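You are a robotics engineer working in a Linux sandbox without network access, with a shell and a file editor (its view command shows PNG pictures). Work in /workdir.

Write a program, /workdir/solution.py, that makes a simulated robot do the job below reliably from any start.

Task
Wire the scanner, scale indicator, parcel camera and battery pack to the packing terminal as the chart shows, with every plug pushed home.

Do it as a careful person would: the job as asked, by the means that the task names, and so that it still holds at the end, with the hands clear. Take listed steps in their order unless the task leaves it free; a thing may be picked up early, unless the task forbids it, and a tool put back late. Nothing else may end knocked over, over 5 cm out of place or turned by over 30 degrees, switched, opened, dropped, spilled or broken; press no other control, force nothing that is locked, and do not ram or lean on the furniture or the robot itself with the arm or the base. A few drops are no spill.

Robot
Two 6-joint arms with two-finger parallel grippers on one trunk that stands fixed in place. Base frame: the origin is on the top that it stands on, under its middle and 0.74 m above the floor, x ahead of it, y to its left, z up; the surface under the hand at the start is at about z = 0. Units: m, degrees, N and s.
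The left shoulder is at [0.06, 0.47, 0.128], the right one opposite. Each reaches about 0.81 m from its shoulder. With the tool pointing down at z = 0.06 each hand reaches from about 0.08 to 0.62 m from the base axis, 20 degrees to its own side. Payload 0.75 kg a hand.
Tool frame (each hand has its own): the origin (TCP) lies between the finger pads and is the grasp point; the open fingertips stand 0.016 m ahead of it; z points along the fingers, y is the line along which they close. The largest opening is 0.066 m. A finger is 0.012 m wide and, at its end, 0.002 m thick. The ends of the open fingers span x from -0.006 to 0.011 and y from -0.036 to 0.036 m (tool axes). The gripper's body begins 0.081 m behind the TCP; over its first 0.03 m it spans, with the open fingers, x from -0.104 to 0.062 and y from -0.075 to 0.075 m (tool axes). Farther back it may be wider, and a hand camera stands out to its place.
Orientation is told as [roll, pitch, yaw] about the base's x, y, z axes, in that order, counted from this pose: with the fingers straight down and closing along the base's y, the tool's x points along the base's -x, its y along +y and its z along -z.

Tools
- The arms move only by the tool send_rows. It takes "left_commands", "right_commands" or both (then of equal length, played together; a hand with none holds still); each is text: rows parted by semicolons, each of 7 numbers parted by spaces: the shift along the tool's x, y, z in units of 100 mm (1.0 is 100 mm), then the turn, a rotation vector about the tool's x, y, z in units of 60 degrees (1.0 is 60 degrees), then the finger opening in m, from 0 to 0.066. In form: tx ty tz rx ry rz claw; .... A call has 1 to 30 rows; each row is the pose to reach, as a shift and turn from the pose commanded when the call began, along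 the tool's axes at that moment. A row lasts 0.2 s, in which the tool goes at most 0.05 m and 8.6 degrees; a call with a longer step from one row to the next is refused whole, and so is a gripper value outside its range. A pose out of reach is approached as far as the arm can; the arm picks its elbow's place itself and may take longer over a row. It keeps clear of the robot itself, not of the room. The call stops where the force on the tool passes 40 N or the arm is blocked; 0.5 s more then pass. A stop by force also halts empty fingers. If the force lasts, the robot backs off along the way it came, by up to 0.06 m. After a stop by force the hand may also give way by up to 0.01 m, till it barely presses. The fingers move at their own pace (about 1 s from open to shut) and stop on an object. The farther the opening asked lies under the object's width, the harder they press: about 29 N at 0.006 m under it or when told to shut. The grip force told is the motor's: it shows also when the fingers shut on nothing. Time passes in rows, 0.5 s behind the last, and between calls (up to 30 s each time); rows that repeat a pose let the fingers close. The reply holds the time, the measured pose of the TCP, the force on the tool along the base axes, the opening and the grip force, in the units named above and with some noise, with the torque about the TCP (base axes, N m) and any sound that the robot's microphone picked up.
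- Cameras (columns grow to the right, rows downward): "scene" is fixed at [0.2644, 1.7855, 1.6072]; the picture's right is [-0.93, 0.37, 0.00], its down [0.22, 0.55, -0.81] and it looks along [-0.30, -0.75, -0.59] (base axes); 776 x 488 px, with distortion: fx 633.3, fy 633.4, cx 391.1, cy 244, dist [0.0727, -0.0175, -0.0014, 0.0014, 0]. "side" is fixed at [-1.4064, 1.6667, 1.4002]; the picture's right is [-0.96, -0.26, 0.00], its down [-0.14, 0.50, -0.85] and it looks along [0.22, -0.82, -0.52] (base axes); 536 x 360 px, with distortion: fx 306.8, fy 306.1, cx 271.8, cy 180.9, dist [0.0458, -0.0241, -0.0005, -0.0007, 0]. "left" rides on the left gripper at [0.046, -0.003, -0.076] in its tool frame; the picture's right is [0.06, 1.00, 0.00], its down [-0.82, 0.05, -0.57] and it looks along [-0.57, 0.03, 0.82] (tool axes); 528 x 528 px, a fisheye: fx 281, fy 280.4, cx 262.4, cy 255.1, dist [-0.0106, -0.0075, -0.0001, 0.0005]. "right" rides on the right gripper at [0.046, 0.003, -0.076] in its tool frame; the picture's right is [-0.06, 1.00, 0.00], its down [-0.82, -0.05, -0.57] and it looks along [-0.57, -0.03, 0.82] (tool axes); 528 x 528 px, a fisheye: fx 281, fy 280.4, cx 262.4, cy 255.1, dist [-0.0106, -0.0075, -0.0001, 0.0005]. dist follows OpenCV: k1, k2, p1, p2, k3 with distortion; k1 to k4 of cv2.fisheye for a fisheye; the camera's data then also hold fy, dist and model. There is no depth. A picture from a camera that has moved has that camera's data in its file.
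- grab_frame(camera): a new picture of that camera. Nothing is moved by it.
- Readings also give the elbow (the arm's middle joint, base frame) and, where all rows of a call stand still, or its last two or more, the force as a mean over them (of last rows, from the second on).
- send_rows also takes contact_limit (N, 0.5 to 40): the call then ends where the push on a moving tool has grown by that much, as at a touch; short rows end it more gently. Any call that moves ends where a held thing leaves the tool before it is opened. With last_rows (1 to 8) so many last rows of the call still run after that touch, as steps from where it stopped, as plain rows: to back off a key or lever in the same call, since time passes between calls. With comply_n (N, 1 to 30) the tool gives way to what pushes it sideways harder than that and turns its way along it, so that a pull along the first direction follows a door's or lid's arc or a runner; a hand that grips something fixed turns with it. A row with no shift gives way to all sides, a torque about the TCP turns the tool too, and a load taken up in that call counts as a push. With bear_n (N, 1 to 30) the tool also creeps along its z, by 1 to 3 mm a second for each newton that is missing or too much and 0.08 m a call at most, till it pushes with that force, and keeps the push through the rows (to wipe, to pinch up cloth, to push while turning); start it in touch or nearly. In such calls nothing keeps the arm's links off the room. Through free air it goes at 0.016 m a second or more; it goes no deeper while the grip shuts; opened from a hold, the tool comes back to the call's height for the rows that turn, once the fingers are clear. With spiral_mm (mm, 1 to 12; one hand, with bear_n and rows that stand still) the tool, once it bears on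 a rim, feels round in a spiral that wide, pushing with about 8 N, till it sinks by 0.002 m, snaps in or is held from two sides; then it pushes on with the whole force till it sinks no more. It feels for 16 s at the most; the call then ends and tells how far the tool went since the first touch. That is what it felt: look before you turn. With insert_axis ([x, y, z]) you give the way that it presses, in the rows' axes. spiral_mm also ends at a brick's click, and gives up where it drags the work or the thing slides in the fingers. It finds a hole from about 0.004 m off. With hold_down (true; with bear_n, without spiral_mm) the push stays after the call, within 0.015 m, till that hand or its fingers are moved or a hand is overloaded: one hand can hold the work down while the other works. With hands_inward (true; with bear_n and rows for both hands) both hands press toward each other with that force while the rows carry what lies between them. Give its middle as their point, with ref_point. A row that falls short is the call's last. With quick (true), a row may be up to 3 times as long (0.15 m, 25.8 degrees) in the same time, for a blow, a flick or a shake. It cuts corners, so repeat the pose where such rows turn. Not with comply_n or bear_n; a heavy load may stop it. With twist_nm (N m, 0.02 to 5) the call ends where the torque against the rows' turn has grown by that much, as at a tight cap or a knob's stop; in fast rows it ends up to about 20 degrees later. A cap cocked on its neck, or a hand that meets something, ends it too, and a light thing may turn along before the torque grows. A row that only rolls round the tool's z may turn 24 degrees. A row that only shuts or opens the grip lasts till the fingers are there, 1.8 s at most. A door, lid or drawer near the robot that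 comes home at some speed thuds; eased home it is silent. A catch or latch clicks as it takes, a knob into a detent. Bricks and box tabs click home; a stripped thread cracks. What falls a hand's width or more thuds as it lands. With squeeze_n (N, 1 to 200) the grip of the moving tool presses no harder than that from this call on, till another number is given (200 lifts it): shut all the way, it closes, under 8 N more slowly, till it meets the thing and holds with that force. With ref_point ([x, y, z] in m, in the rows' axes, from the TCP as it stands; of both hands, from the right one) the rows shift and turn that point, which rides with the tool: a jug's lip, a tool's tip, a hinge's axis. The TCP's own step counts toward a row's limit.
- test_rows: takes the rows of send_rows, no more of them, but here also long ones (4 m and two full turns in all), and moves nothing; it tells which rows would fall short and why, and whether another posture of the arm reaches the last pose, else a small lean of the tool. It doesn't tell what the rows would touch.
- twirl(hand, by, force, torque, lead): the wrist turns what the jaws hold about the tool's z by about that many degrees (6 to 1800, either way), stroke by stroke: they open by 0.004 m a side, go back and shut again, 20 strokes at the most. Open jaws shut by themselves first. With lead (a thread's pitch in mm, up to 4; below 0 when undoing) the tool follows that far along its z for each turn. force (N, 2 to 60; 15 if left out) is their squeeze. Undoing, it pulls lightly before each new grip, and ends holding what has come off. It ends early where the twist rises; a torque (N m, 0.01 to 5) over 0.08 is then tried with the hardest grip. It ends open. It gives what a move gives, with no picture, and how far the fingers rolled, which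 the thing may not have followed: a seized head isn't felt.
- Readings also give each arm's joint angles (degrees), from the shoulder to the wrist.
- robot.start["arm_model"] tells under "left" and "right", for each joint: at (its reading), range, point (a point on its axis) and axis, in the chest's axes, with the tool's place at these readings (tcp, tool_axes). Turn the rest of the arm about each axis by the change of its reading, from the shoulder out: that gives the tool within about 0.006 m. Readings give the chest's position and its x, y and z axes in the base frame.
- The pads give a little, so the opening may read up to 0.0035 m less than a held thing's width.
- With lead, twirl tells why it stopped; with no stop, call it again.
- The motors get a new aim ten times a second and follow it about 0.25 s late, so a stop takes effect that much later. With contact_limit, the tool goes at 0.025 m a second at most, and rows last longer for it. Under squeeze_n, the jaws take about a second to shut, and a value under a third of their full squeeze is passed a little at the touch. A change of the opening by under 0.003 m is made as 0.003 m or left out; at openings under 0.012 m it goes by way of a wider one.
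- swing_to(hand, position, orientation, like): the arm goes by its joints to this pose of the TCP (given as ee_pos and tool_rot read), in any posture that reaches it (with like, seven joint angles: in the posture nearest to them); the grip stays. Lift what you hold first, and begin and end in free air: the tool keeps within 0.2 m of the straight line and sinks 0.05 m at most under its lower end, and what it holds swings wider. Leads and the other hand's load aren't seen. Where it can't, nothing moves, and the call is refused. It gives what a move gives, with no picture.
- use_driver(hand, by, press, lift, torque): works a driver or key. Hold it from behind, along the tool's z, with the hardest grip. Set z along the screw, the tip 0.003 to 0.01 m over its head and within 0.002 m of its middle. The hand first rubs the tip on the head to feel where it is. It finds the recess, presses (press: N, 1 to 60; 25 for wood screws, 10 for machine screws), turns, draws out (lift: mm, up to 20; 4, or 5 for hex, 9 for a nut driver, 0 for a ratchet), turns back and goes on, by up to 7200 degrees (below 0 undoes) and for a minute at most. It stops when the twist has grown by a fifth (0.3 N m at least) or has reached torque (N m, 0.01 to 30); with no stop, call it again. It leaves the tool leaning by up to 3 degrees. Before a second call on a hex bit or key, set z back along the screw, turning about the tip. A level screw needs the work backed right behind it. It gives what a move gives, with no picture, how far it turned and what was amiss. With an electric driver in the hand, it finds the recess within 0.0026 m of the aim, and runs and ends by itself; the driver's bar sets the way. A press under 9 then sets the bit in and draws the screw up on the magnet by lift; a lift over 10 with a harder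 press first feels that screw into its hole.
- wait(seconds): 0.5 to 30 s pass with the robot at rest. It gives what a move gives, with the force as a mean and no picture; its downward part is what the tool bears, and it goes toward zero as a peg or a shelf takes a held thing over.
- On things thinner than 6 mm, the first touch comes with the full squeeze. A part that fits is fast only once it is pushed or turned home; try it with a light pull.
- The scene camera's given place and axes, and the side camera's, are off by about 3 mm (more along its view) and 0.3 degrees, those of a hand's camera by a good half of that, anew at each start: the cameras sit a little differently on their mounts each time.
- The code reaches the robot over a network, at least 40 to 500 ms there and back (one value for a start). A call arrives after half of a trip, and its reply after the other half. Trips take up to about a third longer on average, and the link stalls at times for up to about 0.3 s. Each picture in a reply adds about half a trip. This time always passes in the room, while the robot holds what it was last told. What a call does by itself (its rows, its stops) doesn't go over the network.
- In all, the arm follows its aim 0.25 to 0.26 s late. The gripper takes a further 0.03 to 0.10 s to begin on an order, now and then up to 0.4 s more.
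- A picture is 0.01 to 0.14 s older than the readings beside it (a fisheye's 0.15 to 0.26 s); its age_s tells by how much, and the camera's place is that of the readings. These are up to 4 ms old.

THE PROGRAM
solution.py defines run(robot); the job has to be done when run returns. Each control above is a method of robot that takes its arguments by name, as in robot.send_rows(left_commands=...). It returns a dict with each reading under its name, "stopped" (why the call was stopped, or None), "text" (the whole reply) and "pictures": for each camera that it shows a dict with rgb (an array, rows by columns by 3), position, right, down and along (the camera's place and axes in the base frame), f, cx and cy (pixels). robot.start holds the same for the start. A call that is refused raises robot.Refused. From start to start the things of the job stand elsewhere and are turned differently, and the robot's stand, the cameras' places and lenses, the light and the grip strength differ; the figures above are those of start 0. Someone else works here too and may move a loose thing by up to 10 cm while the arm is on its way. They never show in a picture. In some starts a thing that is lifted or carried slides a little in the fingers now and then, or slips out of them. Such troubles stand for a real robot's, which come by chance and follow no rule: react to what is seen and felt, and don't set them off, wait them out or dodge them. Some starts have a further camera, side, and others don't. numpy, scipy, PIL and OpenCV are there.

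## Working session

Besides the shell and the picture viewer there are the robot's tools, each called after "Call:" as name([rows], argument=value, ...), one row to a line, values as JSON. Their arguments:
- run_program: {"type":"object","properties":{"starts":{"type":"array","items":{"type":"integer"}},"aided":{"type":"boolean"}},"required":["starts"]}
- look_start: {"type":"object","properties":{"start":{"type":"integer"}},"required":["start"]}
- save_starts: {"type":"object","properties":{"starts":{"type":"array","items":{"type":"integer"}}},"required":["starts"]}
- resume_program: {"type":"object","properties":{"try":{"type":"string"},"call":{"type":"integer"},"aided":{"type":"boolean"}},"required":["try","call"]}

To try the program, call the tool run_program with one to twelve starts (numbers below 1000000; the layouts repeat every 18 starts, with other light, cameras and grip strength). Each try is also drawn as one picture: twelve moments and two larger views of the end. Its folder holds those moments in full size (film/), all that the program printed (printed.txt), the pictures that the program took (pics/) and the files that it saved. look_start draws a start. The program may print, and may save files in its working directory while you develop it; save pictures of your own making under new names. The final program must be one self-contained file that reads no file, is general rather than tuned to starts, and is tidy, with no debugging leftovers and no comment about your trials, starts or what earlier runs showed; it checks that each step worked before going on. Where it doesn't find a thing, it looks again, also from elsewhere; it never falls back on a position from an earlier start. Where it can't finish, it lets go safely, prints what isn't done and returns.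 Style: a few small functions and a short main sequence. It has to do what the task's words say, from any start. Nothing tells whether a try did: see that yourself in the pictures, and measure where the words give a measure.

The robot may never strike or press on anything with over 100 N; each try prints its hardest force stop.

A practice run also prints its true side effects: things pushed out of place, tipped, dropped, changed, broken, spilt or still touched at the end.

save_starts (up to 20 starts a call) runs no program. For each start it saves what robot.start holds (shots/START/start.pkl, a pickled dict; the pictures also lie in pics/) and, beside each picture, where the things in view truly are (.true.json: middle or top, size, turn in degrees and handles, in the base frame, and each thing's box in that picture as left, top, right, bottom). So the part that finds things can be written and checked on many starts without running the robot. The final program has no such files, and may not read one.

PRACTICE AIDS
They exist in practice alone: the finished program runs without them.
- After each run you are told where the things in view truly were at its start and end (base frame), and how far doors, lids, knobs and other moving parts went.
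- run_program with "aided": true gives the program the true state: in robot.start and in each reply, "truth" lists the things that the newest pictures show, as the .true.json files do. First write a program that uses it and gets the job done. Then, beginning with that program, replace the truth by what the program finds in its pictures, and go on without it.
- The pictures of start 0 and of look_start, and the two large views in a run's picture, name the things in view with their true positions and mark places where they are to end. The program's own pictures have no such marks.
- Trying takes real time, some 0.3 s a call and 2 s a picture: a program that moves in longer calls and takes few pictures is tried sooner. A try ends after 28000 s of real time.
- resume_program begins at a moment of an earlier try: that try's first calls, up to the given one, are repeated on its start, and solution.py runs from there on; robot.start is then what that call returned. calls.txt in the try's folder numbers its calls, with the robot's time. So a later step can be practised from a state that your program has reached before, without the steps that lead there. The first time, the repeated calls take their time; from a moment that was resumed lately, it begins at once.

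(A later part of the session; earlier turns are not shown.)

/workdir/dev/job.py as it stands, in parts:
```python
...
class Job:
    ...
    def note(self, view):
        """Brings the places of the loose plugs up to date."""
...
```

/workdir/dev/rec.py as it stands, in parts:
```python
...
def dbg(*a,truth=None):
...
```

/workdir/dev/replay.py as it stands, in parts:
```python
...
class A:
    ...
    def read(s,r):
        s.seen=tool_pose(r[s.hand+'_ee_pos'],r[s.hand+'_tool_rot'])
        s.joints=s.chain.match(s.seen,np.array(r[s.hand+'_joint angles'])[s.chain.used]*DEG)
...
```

View /workdir/view/a.png

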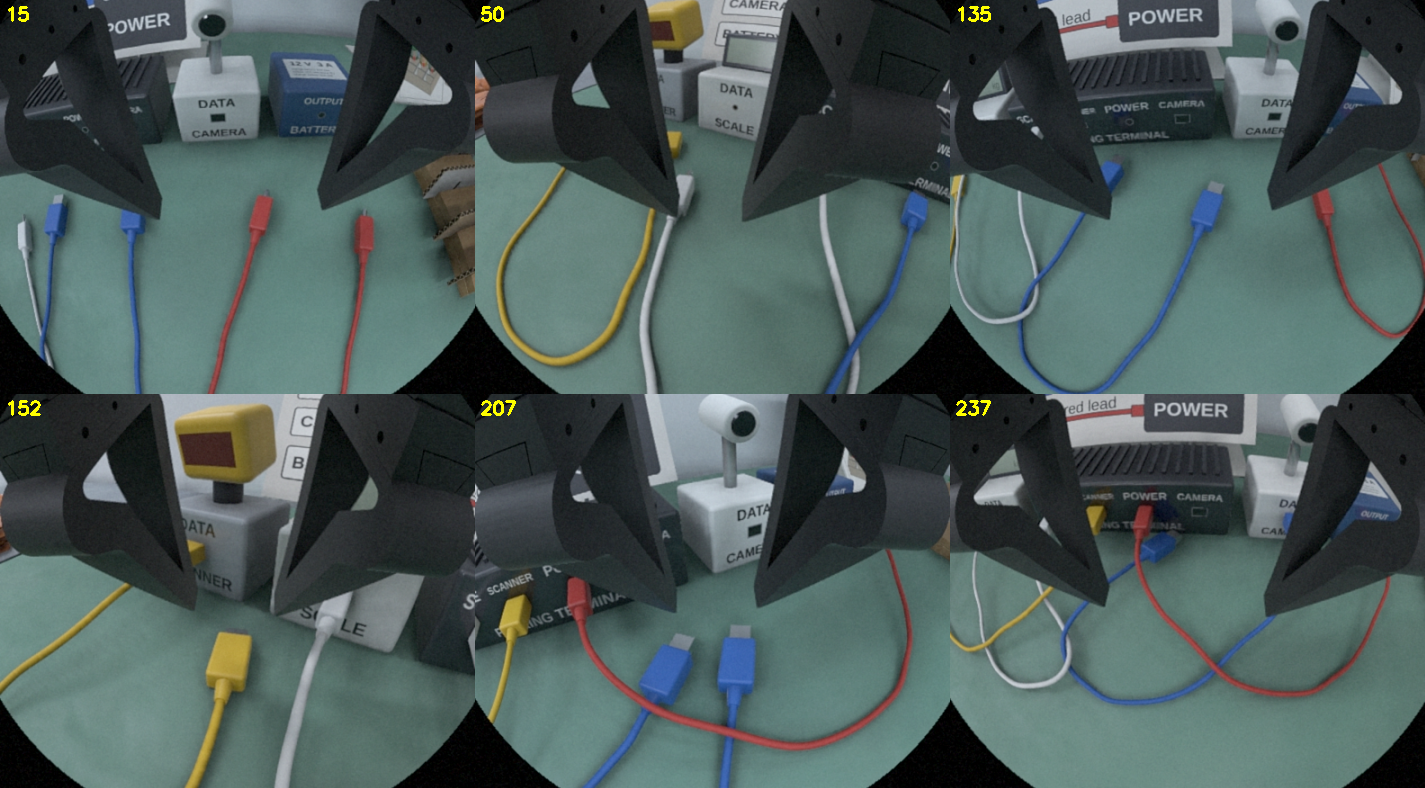

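```bash
cd /workdir; cat dev/truths.py; ls shots; python - <<'E'
import json,glob
t=json.load(open(sorted(glob.glob('/workdir/shots/0/*scene*.true.json')+glob.glob('/workdir/shots/0/pics/*scene*.true.json'))[0]))
print(type(t)); 
for o in (t if isinstance(t,list) else t.get('things',t))[:40]: print(str(o)[:200])
E
```

```text
import json,glob
names=set()
for s in range(18):
    th={}
    for f in glob.glob(f'shots/{s}/pics/*.true.json'):
        for t in json.load(open(f))['things']:
            th[(t['name'],tuple(t['centre']))]=t
            names.add(t['name'])
    print(s, ' | '.join(f"{t['name'][0]} {t['centre'][0]:.3f} {t['centre'][1]:.3f} {t['centre'][2]:.3f} {t.get('yaw')+90:.0f}" for k,t in sorted(th.items()) if 'plug' in t['name'] or 'chart' in t['name']))
print(names)
0
1
10
11
12
13
14
15
16
17
2
3
4
5
6
7
8
9
<class 'dict'>
{'name': 'yellow lead', 'centre': [0.276, 0.386, 0.003], 'corners': [[0.207, 0.395, 0.002], [0.333, 0.305, 0.006], [0.375, 0.381, 0.006], [0.234, 0.436, 0.002]], 'top_z': 0.006, 'box': [192, 394, 249,
{'name': 'yellow plug', 'centre': [0.395, 0.37, 0.006], 'size': [0.018, 0.012, 0.049], 'yaw': -119.0, 'tilt': 90, 'foot_top_z': [0.0, 0.012], 'box': [176, 413, 192, 420]}
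{'name': 'yellow plug', 'centre': [0.353, 0.295, 0.006], 'size': [0.018, 0.012, 0.049], 'yaw': -119.0, 'tilt': 90, 'foot_top_z': [0.0, 0.012], 'box': [187, 390, 203, 398]}
{'name': 'white lead', 'centre': [0.219, 0.161, 0.003], 'corners': [[0.156, 0.187, 0.002], [0.168, 0.123, 0.002], [0.31, 0.123, 0.006], [0.306, 0.208, 0.006]], 'top_z': 0.006, 'box': [202, 342, 253, 3
{'name': 'white plug', 'centre': [0.33, 0.21, 0.006], 'size': [0.012, 0.012, 0.054], 'yaw': -87.0, 'tilt': 90, 'foot_top_z': [0.0, 0.012], 'box': [190, 370, 208, 377]}
{'name': 'white plug', 'centre': [0.335, 0.124, 0.006], 'size': [0.012, 0.012, 0.054], 'yaw': -87.0, 'tilt': 90, 'foot_top_z': [0.0, 0.012], 'box': [186, 352, 202, 360]}
{'name': 'blue lead', 'centre': [0.193, 0.053, 0.003], 'corners': [[0.125, 0.053, 0.002], [0.254, -0.025, 0.007], [0.292, 0.052, 0.007], [0.147, 0.103, 0.002]], 'top_z': 0.007, 'box': [205, 321, 253, 
{'name': 'blue plug', 'centre': [0.314, 0.041, 0.007], 'size': [0.018, 0.014, 0.053], 'yaw': -116.0, 'tilt': 90, 'foot_top_z': [0.0, 0.014], 'box': [189, 335, 205, 342]}
{'name': 'blue plug', 'centre': [0.276, -0.036, 0.007], 'size': [0.018, 0.014, 0.053], 'yaw': -116.0, 'tilt': 90, 'foot_top_z': [0.0, 0.014], 'box': [197, 318, 212, 325]}
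{'name': 'red lead', 'centre': [0.211, -0.229, 0.003], 'corners': [[0.147, -0.236, 0.002], [0.172, -0.288, 0.002], [0.308, -0.213, 0.007], [0.259, -0.143, 0.007]], 'top_z': 0.007, 'box': [197, 280, 22
{'name': 'red plug', 'centre': [0.277, -0.129, 0.007], 'size': [0.013, 0.013, 0.05], 'yaw': -55.0, 'tilt': 90, 'foot_top_z': [0.0, 0.013], 'box': [200, 301, 206, 309]}
{'name': 'red plug', 'centre': [0.327, -0.2, 0.007], 'size': [0.013, 0.013, 0.05], 'yaw': -55.0, 'tilt': 90, 'foot_top_z': [0.0, 0.013]}
{'name': 'wiring chart', 'centre': [0.633, 0.001, 0.165], 'size': [0.42, 0.145, 0.33], 'yaw': -88.0, 'tilt': 0, 'foot_top_z': [0.0, 0.33], 'box': [52, 248, 128, 409]}
{'name': 'short divider strip', 'centre': [0.33, -0.35, 0.033], 'size': [0.135, 0.004, 0.042], 'yaw': -90.0, 'tilt': 0, 'foot_top_z': [0.012, 0.054]}
{'name': 'short divider strip', 'centre': [0.374, -0.35, 0.033], 'size': [0.135, 0.004, 0.042], 'yaw': -90.0, 'tilt': 0, 'foot_top_z': [0.012, 0.054]}
{'name': 'long divider strip', 'centre': [0.286, -0.35, 0.033], 'size': [0.153, 0.004, 0.042], 'yaw': -90.0, 'tilt': 0, 'foot_top_z': [0.012, 0.054]}
```

```bash
cd /workdir; for d in runs/016* runs/017* runs/018* runs/015_start0; do echo -n "$d: "; grep -m1 -B1 -E "^[0-9]+ (white|blue|red|yellow) " $d/dbg.txt | head -1 | cut -c1-200; done
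```

```text
runs/016_start1: 22   note {y: [-107,244@-28, -146,167@-26], w: [-135,83@34, -86,11@38], b: [-35,-49@-8, -49,-134@-9], r: [-126,-203@6, -117,-288@6]} 
runs/016_start2: 26   note {y: [-75,287@-15, -97,204@-15], w: [-62,109@8, -50,24@8], b: [-91,-41@-2, -94,-128@-1], r: [-89,-174@7, -99,-89@5]} 
runs/016_start3: 24   note {y: [-73,189@15, -98,270@17], w: [-83,125@-29, -133,60@-28], b: [-58,-4@20, -28,-84@20], r: [-143,-175@14, -123,-259@13]} 
runs/016_start4: 24   note {y: [-179,73@-24, -143,151@-22], w: [-35,136@-21, -67,56@-22], b: [-114,-20@-15, -136,-104@-15], r: [-45,-135@-17, -70,-217@-17]} 
runs/016_start5: 26   note {y: [-55,293@-12, -73,208@-12], w: [-127,5@7, -113,-89@11], b: [-28,-119@18, -66,-40@11], r: [-74,-231@7, -62,-316@7]} 
runs/016_start7: 26   note {y: [-36,299@-20, -67,218@-21], w: [-112,129@-1, -112,44@-0], b: [-80,-19@-21, -110,-99@-21], r: [-29,-255@16, -4,-336@16]} 
runs/017_start10: 26   note {y: [-54,285@-21, -85,205@-21], w: [-97,59@-8, -85,144@-8], b: [-93,-16@-18, -120,-98@-18], r: [-74,-175@-28, -34,-99@-27]} 
runs/017_start11: 26   note {y: [-80,300@-3, -85,213@-4], w: [-99,98@-21, -130,18@-21], b: [-99,-46@-11, -116,-131@-11], r: [-81,-184@25, -45,-262@24]} 
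runs/017_start4: 24   note {y: [-179,73@-24, -143,151@-22], w: [-36,136@-21, -67,56@-22], b: [-114,-20@-15, -136,-103@-15], r: [-45,-135@-18, -70,-217@-17]} 
runs/017_start6: 24   note {y: [-182,164@-12, -198,79@-11], w: [-111,62@-30, -67,136@-30], b: [-80,-4@30, -38,-78@30], r: [-78,-147@34, -29,-218@33]} 
runs/017_start8: 24   note {y: [-43,175@22, -76,255@23], w: [-122,1@0, -122,87@0], b: [-70,-130@-13, -53,-45@-12], r: [-61,-181@21, -30,-261@18]} 
runs/017_start9: 36   note {y: [-84,150@-35, -35,221@-34], w: [-119,97@-0, -119,12@1], b: [-77,-26@3, -81,61@3], r: [-107,-175@-32, -154,-248@-32]} 
runs/018_start12: 24   note {y: [-51,202@29, -93,277@29], w: [-136,113@27, -114,30@27], b: [-93,-10@9, -86,-93@3], r: [-116,-278@-18, -90,-196@-19]} 
runs/018_start13: 26   note {y: [-73,286@2, -69,201@3], w: [-97,59@-10, -81,142@-12], b: [-61,-1@-9, -73,-86@-8], r: [-109,-164@33, -63,-236@32]} 
runs/018_start14: 24   note {y: [-24,182@34, -72,253@35], w: [-97,122@3, -92,37@3], b: [-77,-36@22, -45,-116@22], r: [-183,-85@-0, -184,-171@0]} 
runs/018_start15: 22   note {y: [-190,168@14, -169,85@15], w: [-61,2@-2, -57,88@-2], b: [-65,47@-0, -65,-38@0], r: [-79,-165@-1, -77,-79@-1]} 
runs/018_start16: 24   note {y: [-185,234@14, -163,151@15], w: [-92,121@30, -48,47@31], b: [-62,-3@-8, -73,-88@-7], r: [-31,-219@21, -61,-138@21]} 
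runs/018_start17: 26   note {y: [-66,275@7, -56,190@7], w: [-87,54@7, -98,138@7], b: [-91,-44@-14, -115,-127@-15], r: [-33,-124@-14, -52,-207@-15]} 
runs/018_start18: 26   note {y: [-27,299@-29, -69,224@-29], w: [-90,55@3, -95,140@3], b: [-110,-27@-26, -148,-104@-26], r: [-96,-270@36, -145,-200@37]} 
runs/018_start27: 24   note {y: [-36,220@-35, -85,150@-35], w: [-119,97@0, -119,11@0], b: [-77,-26@2, -81,61@3], r: [-107,-175@-32, -154,-248@-32]} 
runs/015_start0: 26   note {y: [-28,299@-29, -69,224@-29], w: [-90,55@3, -95,140@3], b: [-110,-28@-26, -148,-104@-26], r: [-96,-271@36, -145,-200@36]} 
```

```bash
cd /workdir; cat > dev/partner.py <<'E'
import sys,glob,re
for d in sorted(sum([glob.glob(f'/workdir/runs/{p}*') for p in sys.argv[1:]],[])):
    L=open(d+'/dbg.txt').read().split('\n'); note=None; first={}; cur=None; cnt={}
    for l in L:
        w=l.split()
        if len(w)<2: continue
        if w[1]=='note': note={k:[tuple(map(int,m)) for m in re.findall(r'(-?\d+),(-?\d+)@(-?\d+)',v)] for k,v in re.findall(r'(\w): \[([^\]]*)\]',l)}
        elif w[1] in('white','blue','red','yellow'): cur=(w[1][0],float(re.search(r'\) (\S+)',l).group(1))*1e3)
        elif w[1]=='lying' and cur:
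            v=re.search(r'\((\S+) (\S+) \S+ \| \S+ \S+ (\S+)\)',l).groups(); p=tuple(round(float(x)) for x in v)
            c=cur[0]
            if c not in first:
                o=[q for q in note[c] if abs(q[1]-p[1])>20]
                first[c]=(p,cur[1],o[0] if o else None)
            elif first[c]:
                a,s,o=first[c]; first[c]=0
                if o: print(d[-11:],c,a,'->',int(s),'move',(-15-a[0],int(s)-a[1]),'partner',o,'->',p,'move',(p[0]-o[0],p[1]-o[1]))
E
python dev/partner.py 016 017 018 | sort -k2,2 -s | cut -c1-130
```

```text
/016_start1 b (-36, -49, -9) -> -75 move (21, -26) partner (-49, -134, -9) -> (-48, -135, 0) move (1, -1)
/016_start2 b (-94, -127, -1) -> -165 move (79, -38) partner (-91, -41, -2) -> (-87, -41, 24) move (4, 0)
/016_start3 b (-28, -84, 20) -> -165 move (13, -81) partner (-58, -3, 20) -> (-57, -4, 21) move (1, -1)
/016_start4 b (-113, -21, -15) -> -75 move (98, -54) partner (-136, -104, -15) -> (-117, -137, -37) move (19, -33)
/016_start5 b (-28, -119, 18) -> -165 move (13, -46) partner (-66, -40, 11) -> (-63, -39, 16) move (3, 1)
/016_start7 b (-79, -19, -21) -> -75 move (64, -56) partner (-110, -100, -21) -> (-89, -126, -11) move (21, -26)
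017_start10 b (-119, -102, -14) -> -165 move (104, -63) partner (-93, -17, -19) -> (-88, -20, 25) move (5, -3)
017_start11 b (-98, -47, -11) -> -75 move (83, -28) partner (-115, -131, -11) -> (-105, -145, -24) move (10, -14)
/017_start4 b (-113, -21, -15) -> -75 move (98, -54) partner (-136, -104, -15) -> (-124, -130, -35) move (12, -26)
/017_start6 b (-80, -3, 30) -> -75 move (65, -72) partner (-38, -78, 30) -> (-38, -78, 29) move (0, 0)
/017_start8 b (-53, -45, -12) -> -75 move (38, -30) partner (-71, -129, -11) -> (-70, -131, -1) move (1, -2)
/017_start9 b (-81, 60, 3) -> -75 move (66, -135) partner (-77, -25, 3) -> (-72, -33, 42) move (5, -8)
018_start12 b (-47, -5, -25) -> -75 move (32, -70) partner (-84, -91, -24) -> (-86, -97, -35) move (-2, -6)
018_start13 b (-74, -86, -9) -> -165 move (59, -79) partner (-61, -1, -9) -> (-58, -4, 20) move (3, -3)
018_start14 b (-44, -115, 22) -> -165 move (29, -50) partner (-77, -36, 22) -> (-76, -36, 21) move (1, 0)
018_start15 b (-65, -38, 0) -> -165 move (50, -127) partner (-65, 48, 0) -> (-65, 50, 28) move (0, 2)
018_start16 b (-63, 6, -24) -> -75 move (48, -81) partner (-73, -87, -18) -> (-98, -64, -41) move (-25, 23)
018_start17 b (-91, -45, -16) -> -75 move (76, -30) partner (-115, -128, -15) -> (-114, -131, -7) move (1, -3)
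018_start18 b (-110, -28, -26) -> -75 move (95, -47) partner (-148, -105, -26) -> (-130, -145, -40) move (18, -40)
018_start27 b (-81, 60, 3) -> -75 move (66, -135) partner (-77, -26, 3) -> (-72, -32, 41) move (5, -6)
/016_start1 r (-116, -288, 6) -> -265 move (101, 23) partner (-126, -203, 6) -> (-125, -200, 14) move (1, 3)
/016_start2 r (-89, -174, 6) -> -265 move (74, -91) partner (-99, -89, 4) -> (-99, -92, 54) move (0, -3)
/016_start3 r (-122, -258, 14) -> -265 move (107, -7) partner (-143, -175, 13) -> (-144, -175, 14) move (-1, 0)
/016_start4 r (-70, -217, -17) -> -265 move (55, -48) partner (-45, -134, -17) -> (-44, -136, 9) move (1, -2)
/016_start5 r (-75, -230, 7) -> -25 move (60, 205) partner (-63, -316, 7) -> (-67, -289, -55) move (-4, 27)
/016_start7 r (-30, -255, 17) -> -25 move (15, 230) partner (-4, -337, 17) -> (-30, -282, -45) move (-26, 55)
017_start10 r (-74, -175, -27) -> -265 move (59, -90) partner (-35, -99, -27) -> (-31, -95, 26) move (4, 4)
017_start11 r (-45, -262, 25) -> -265 move (30, -3) partner (-81, -185, 25) -> (-82, -184, 16) move (-1, 1)
/017_start4 r (-70, -217, -17) -> -265 move (55, -48) partner (-45, -134, -18) -> (-44, -136, 6) move (1, -2)
/017_start6 r (-29, -218, 34) -> -265 move (14, -47) partner (-78, -147, 34) -> (-78, -147, 26) move (0, 0)
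/017_start8 r (-30, -261, 22) -> -265 move (15, -4) partner (-62, -182, 22) -> (-62, -181, 10) move (0, 1)
/017_start9 r (-155, -244, -33) -> -265 move (140, -21) partner (-108, -173, -32) -> (-92, -168, 19) move (16, 5)
018_start12 r (-116, -278, -19) -> -265 move (101, 13) partner (-89, -197, -19) -> (-86, -194, -6) move (3, 3)
018_start13 r (-64, -236, 32) -> -265 move (49, -29) partner (-109, -164, 33) -> (-110, -163, 30) move (-1, 1)
018_start14 r (-182, -85, -1) -> -25 move (167, 60) partner (-184, -170, -1) -> (-175, -174, -63) move (9, -4)
018_start15 r (-79, -165, -1) -> -265 move (64, -100) partner (-77, -79, -1) -> (-75, -83, 37) move (2, -4)
018_start16 r (-32, -220, 21) -> -265 move (17, -45) partner (-62, -140, 21) -> (-62, -139, 21) move (0, 1)
018_start17 r (-53, -207, -14) -> -265 move (38, -58) partner (-34, -123, -14) -> (-36, -123, 12) move (-2, 0)
018_start18 r (-96, -269, 35) -> -265 move (81, 4) partner (-146, -200, 35) -> (-145, -197, 33) move (1, 3)
018_start27 r (-153, -246, -33) -> -265 move (138, -19) partner (-106, -173, -32) -> (-93, -168, 18) move (13, 5)
/016_start1 w (-90, 6, 38) -> 75 move (75, 69) partner (-135, 82, 34) -> (-110, 134, 30) move (25, 52)
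/016_start2 w (-62, 109, 8) -> 165 move (47, 56) partner (-50, 24, 8) -> (-49, 26, -12) move (1, 2)
/016_start3 w (-133, 60, -29) -> 75 move (118, 15) partner (-83, 125, -29) -> (-56, 135, -8) move (27, 10)
/016_start4 w (-36, 137, -21) -> 165 move (21, 28) partner (-67, 58, -23) -> (-68, 56, -22) move (-1, -2)
/016_start5 w (-98, -89, 8) -> 75 move (83, 164) partner (-127, 5, 7) -> (-106, 13, -89) move (21, 8)
/016_start7 w (-113, 43, 0) -> 75 move (98, 32) partner (-112, 128, 0) -> (-110, 131, 4) move (2, 3)
017_start10 w (-86, 144, -8) -> 165 move (71, 21) partner (-98, 59, -8) -> (-97, 58, -16) move (1, -1)
017_start11 w (-100, 98, -21) -> 165 move (85, 67) partner (-130, 18, -21) -> (-128, 17, -41) move (2, -1)
/017_start4 w (-36, 137, -21) -> 165 move (21, 28) partner (-67, 58, -23) -> (-68, 56, -22) move (-1, -2)
/017_start6 w (-68, 136, -30) -> 165 move (53, 29) partner (-111, 62, -30) -> (-111, 61, -25) move (0, -1)
/017_start8 w (-122, 0, 0) -> 75 move (107, 75) partner (-122, 86, 0) -> (-74, 121, 0) move (48, 35)
/017_start9 w (-77, -10, 60) -> 75 move (62, 85) partner (-127, 70, 57) -> (-128, 69, 55) move (-1, -1)
018_start12 w (-115, 30, 27) -> 75 move (100, 45) partner (-136, 113, 27) -> (-103, 153, 22) move (33, 40)
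018_start13 w (-98, 58, -11) -> 75 move (83, 17) partner (-81, 142, -12) -> (-80, 142, -7) move (1, 0)
018_start14 w (-92, 37, 3) -> 75 move (77, 38) partner (-97, 122, 3) -> (-96, 123, 0) move (1, 1)
018_start15 w (-58, 88, -2) -> 165 move (43, 77) partner (-61, 2, -2) -> (-144, -99, -80) move (-83, -101)
018_start16 w (-48, 46, 31) -> 75 move (33, 29) partner (-92, 121, 30) -> (-92, 123, 13) move (0, 2)
018_start17 w (-87, 53, 8) -> 75 move (72, 22) partner (-98, 137, 7) -> (-98, 138, 5) move (0, 1)
018_start18 w (-90, 54, 3) -> 75 move (75, 21) partner (-95, 139, 3) -> (-95, 140, 3) move (0, 1)
018_start27 w (-77, -11, 60) -> 75 move (62, 86) partner (-128, 69, 57) -> (-130, 73, 57) move (-2, 4)
/016_start1 y (-107, 243, -27) -> 265 move (92, 22) partner (-146, 166, -27) -> (-145, 164, -38) move (1, -2)
/016_start2 y (-75, 286, -15) -> 265 move (60, -21) partner (-98, 204, -15) -> (-96, 203, -9) move (2, -1)
/016_start3 y (-98, 270, 17) -> 265 move (83, -5) partner (-73, 189, 15) -> (-72, 188, 8) move (1, -1)
/016_start4 y (-179, 73, -24) -> 25 move (164, -48) partner (-143, 150, -21) -> (-133, 158, 38) move (10, 8)
/016_start5 y (-55, 292, -12) -> 265 move (40, -27) partner (-73, 208, -12) -> (-72, 207, -3) move (1, -1)
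/016_start7 y (-37, 299, -21) -> 265 move (22, -34) partner (-67, 219, -21) -> (-68, 216, 1) move (-1, -3)
017_start10 y (-55, 285, -21) -> 265 move (40, -20) partner (-85, 205, -21) -> (-85, 203, -10) move (0, -2)
017_start11 y (-80, 300, -3) -> 265 move (65, -35) partner (-85, 214, -3) -> (-84, 213, 3) move (1, -1)
/017_start4 y (-179, 73, -24) -> 25 move (164, -48) partner (-143, 150, -21) -> (-135, 156, 32) move (8, 6)
/017_start6 y (-168, 137, -13) -> 265 move (153, 128) partner (-198, 79, -12) -> (-189, 76, -71) move (9, -3)
/017_start8 y (-76, 254, 23) -> 265 move (61, 11) partner (-43, 175, 23) -> (-41, 176, 11) move (2, 1)
/017_start9 y (-36, 220, -35) -> 265 move (21, 45) partner (-85, 150, -35) -> (-85, 150, -27) move (0, 0)
018_start12 y (-94, 277, 29) -> 265 move (79, -12) partner (-52, 202, 29) -> (-51, 202, 24) move (1, 0)
018_start13 y (-74, 286, 2) -> 265 move (59, -21) partner (-70, 200, 3) -> (-70, 201, 3) move (0, 1)
018_start14 y (-72, 253, 34) -> 265 move (57, 12) partner (-24, 182, 34) -> (-24, 184, 20) move (0, 2)
018_start15 y (-190, 168, 15) -> 265 move (175, 97) partner (-168, 85, 14) -> (-161, 75, -63) move (7, -10)
018_start16 y (-185, 234, 15) -> 265 move (170, 31) partner (-163, 151, 15) -> (-149, 142, -49) move (14, -9)
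018_start17 y (-66, 275, 6) -> 265 move (51, -10) partner (-57, 190, 6) -> (-56, 190, 6) move (1, 0)
018_start18 y (-28, 299, -29) -> 265 move (13, -34) partner (-69, 224, -29) -> (-70, 222, 2) move (-1, -2)
018_start27 y (-36, 220, -35) -> 265 move (21, 45) partner (-85, 150, -35) -> (-85, 150, -28) move (0, 0)
```

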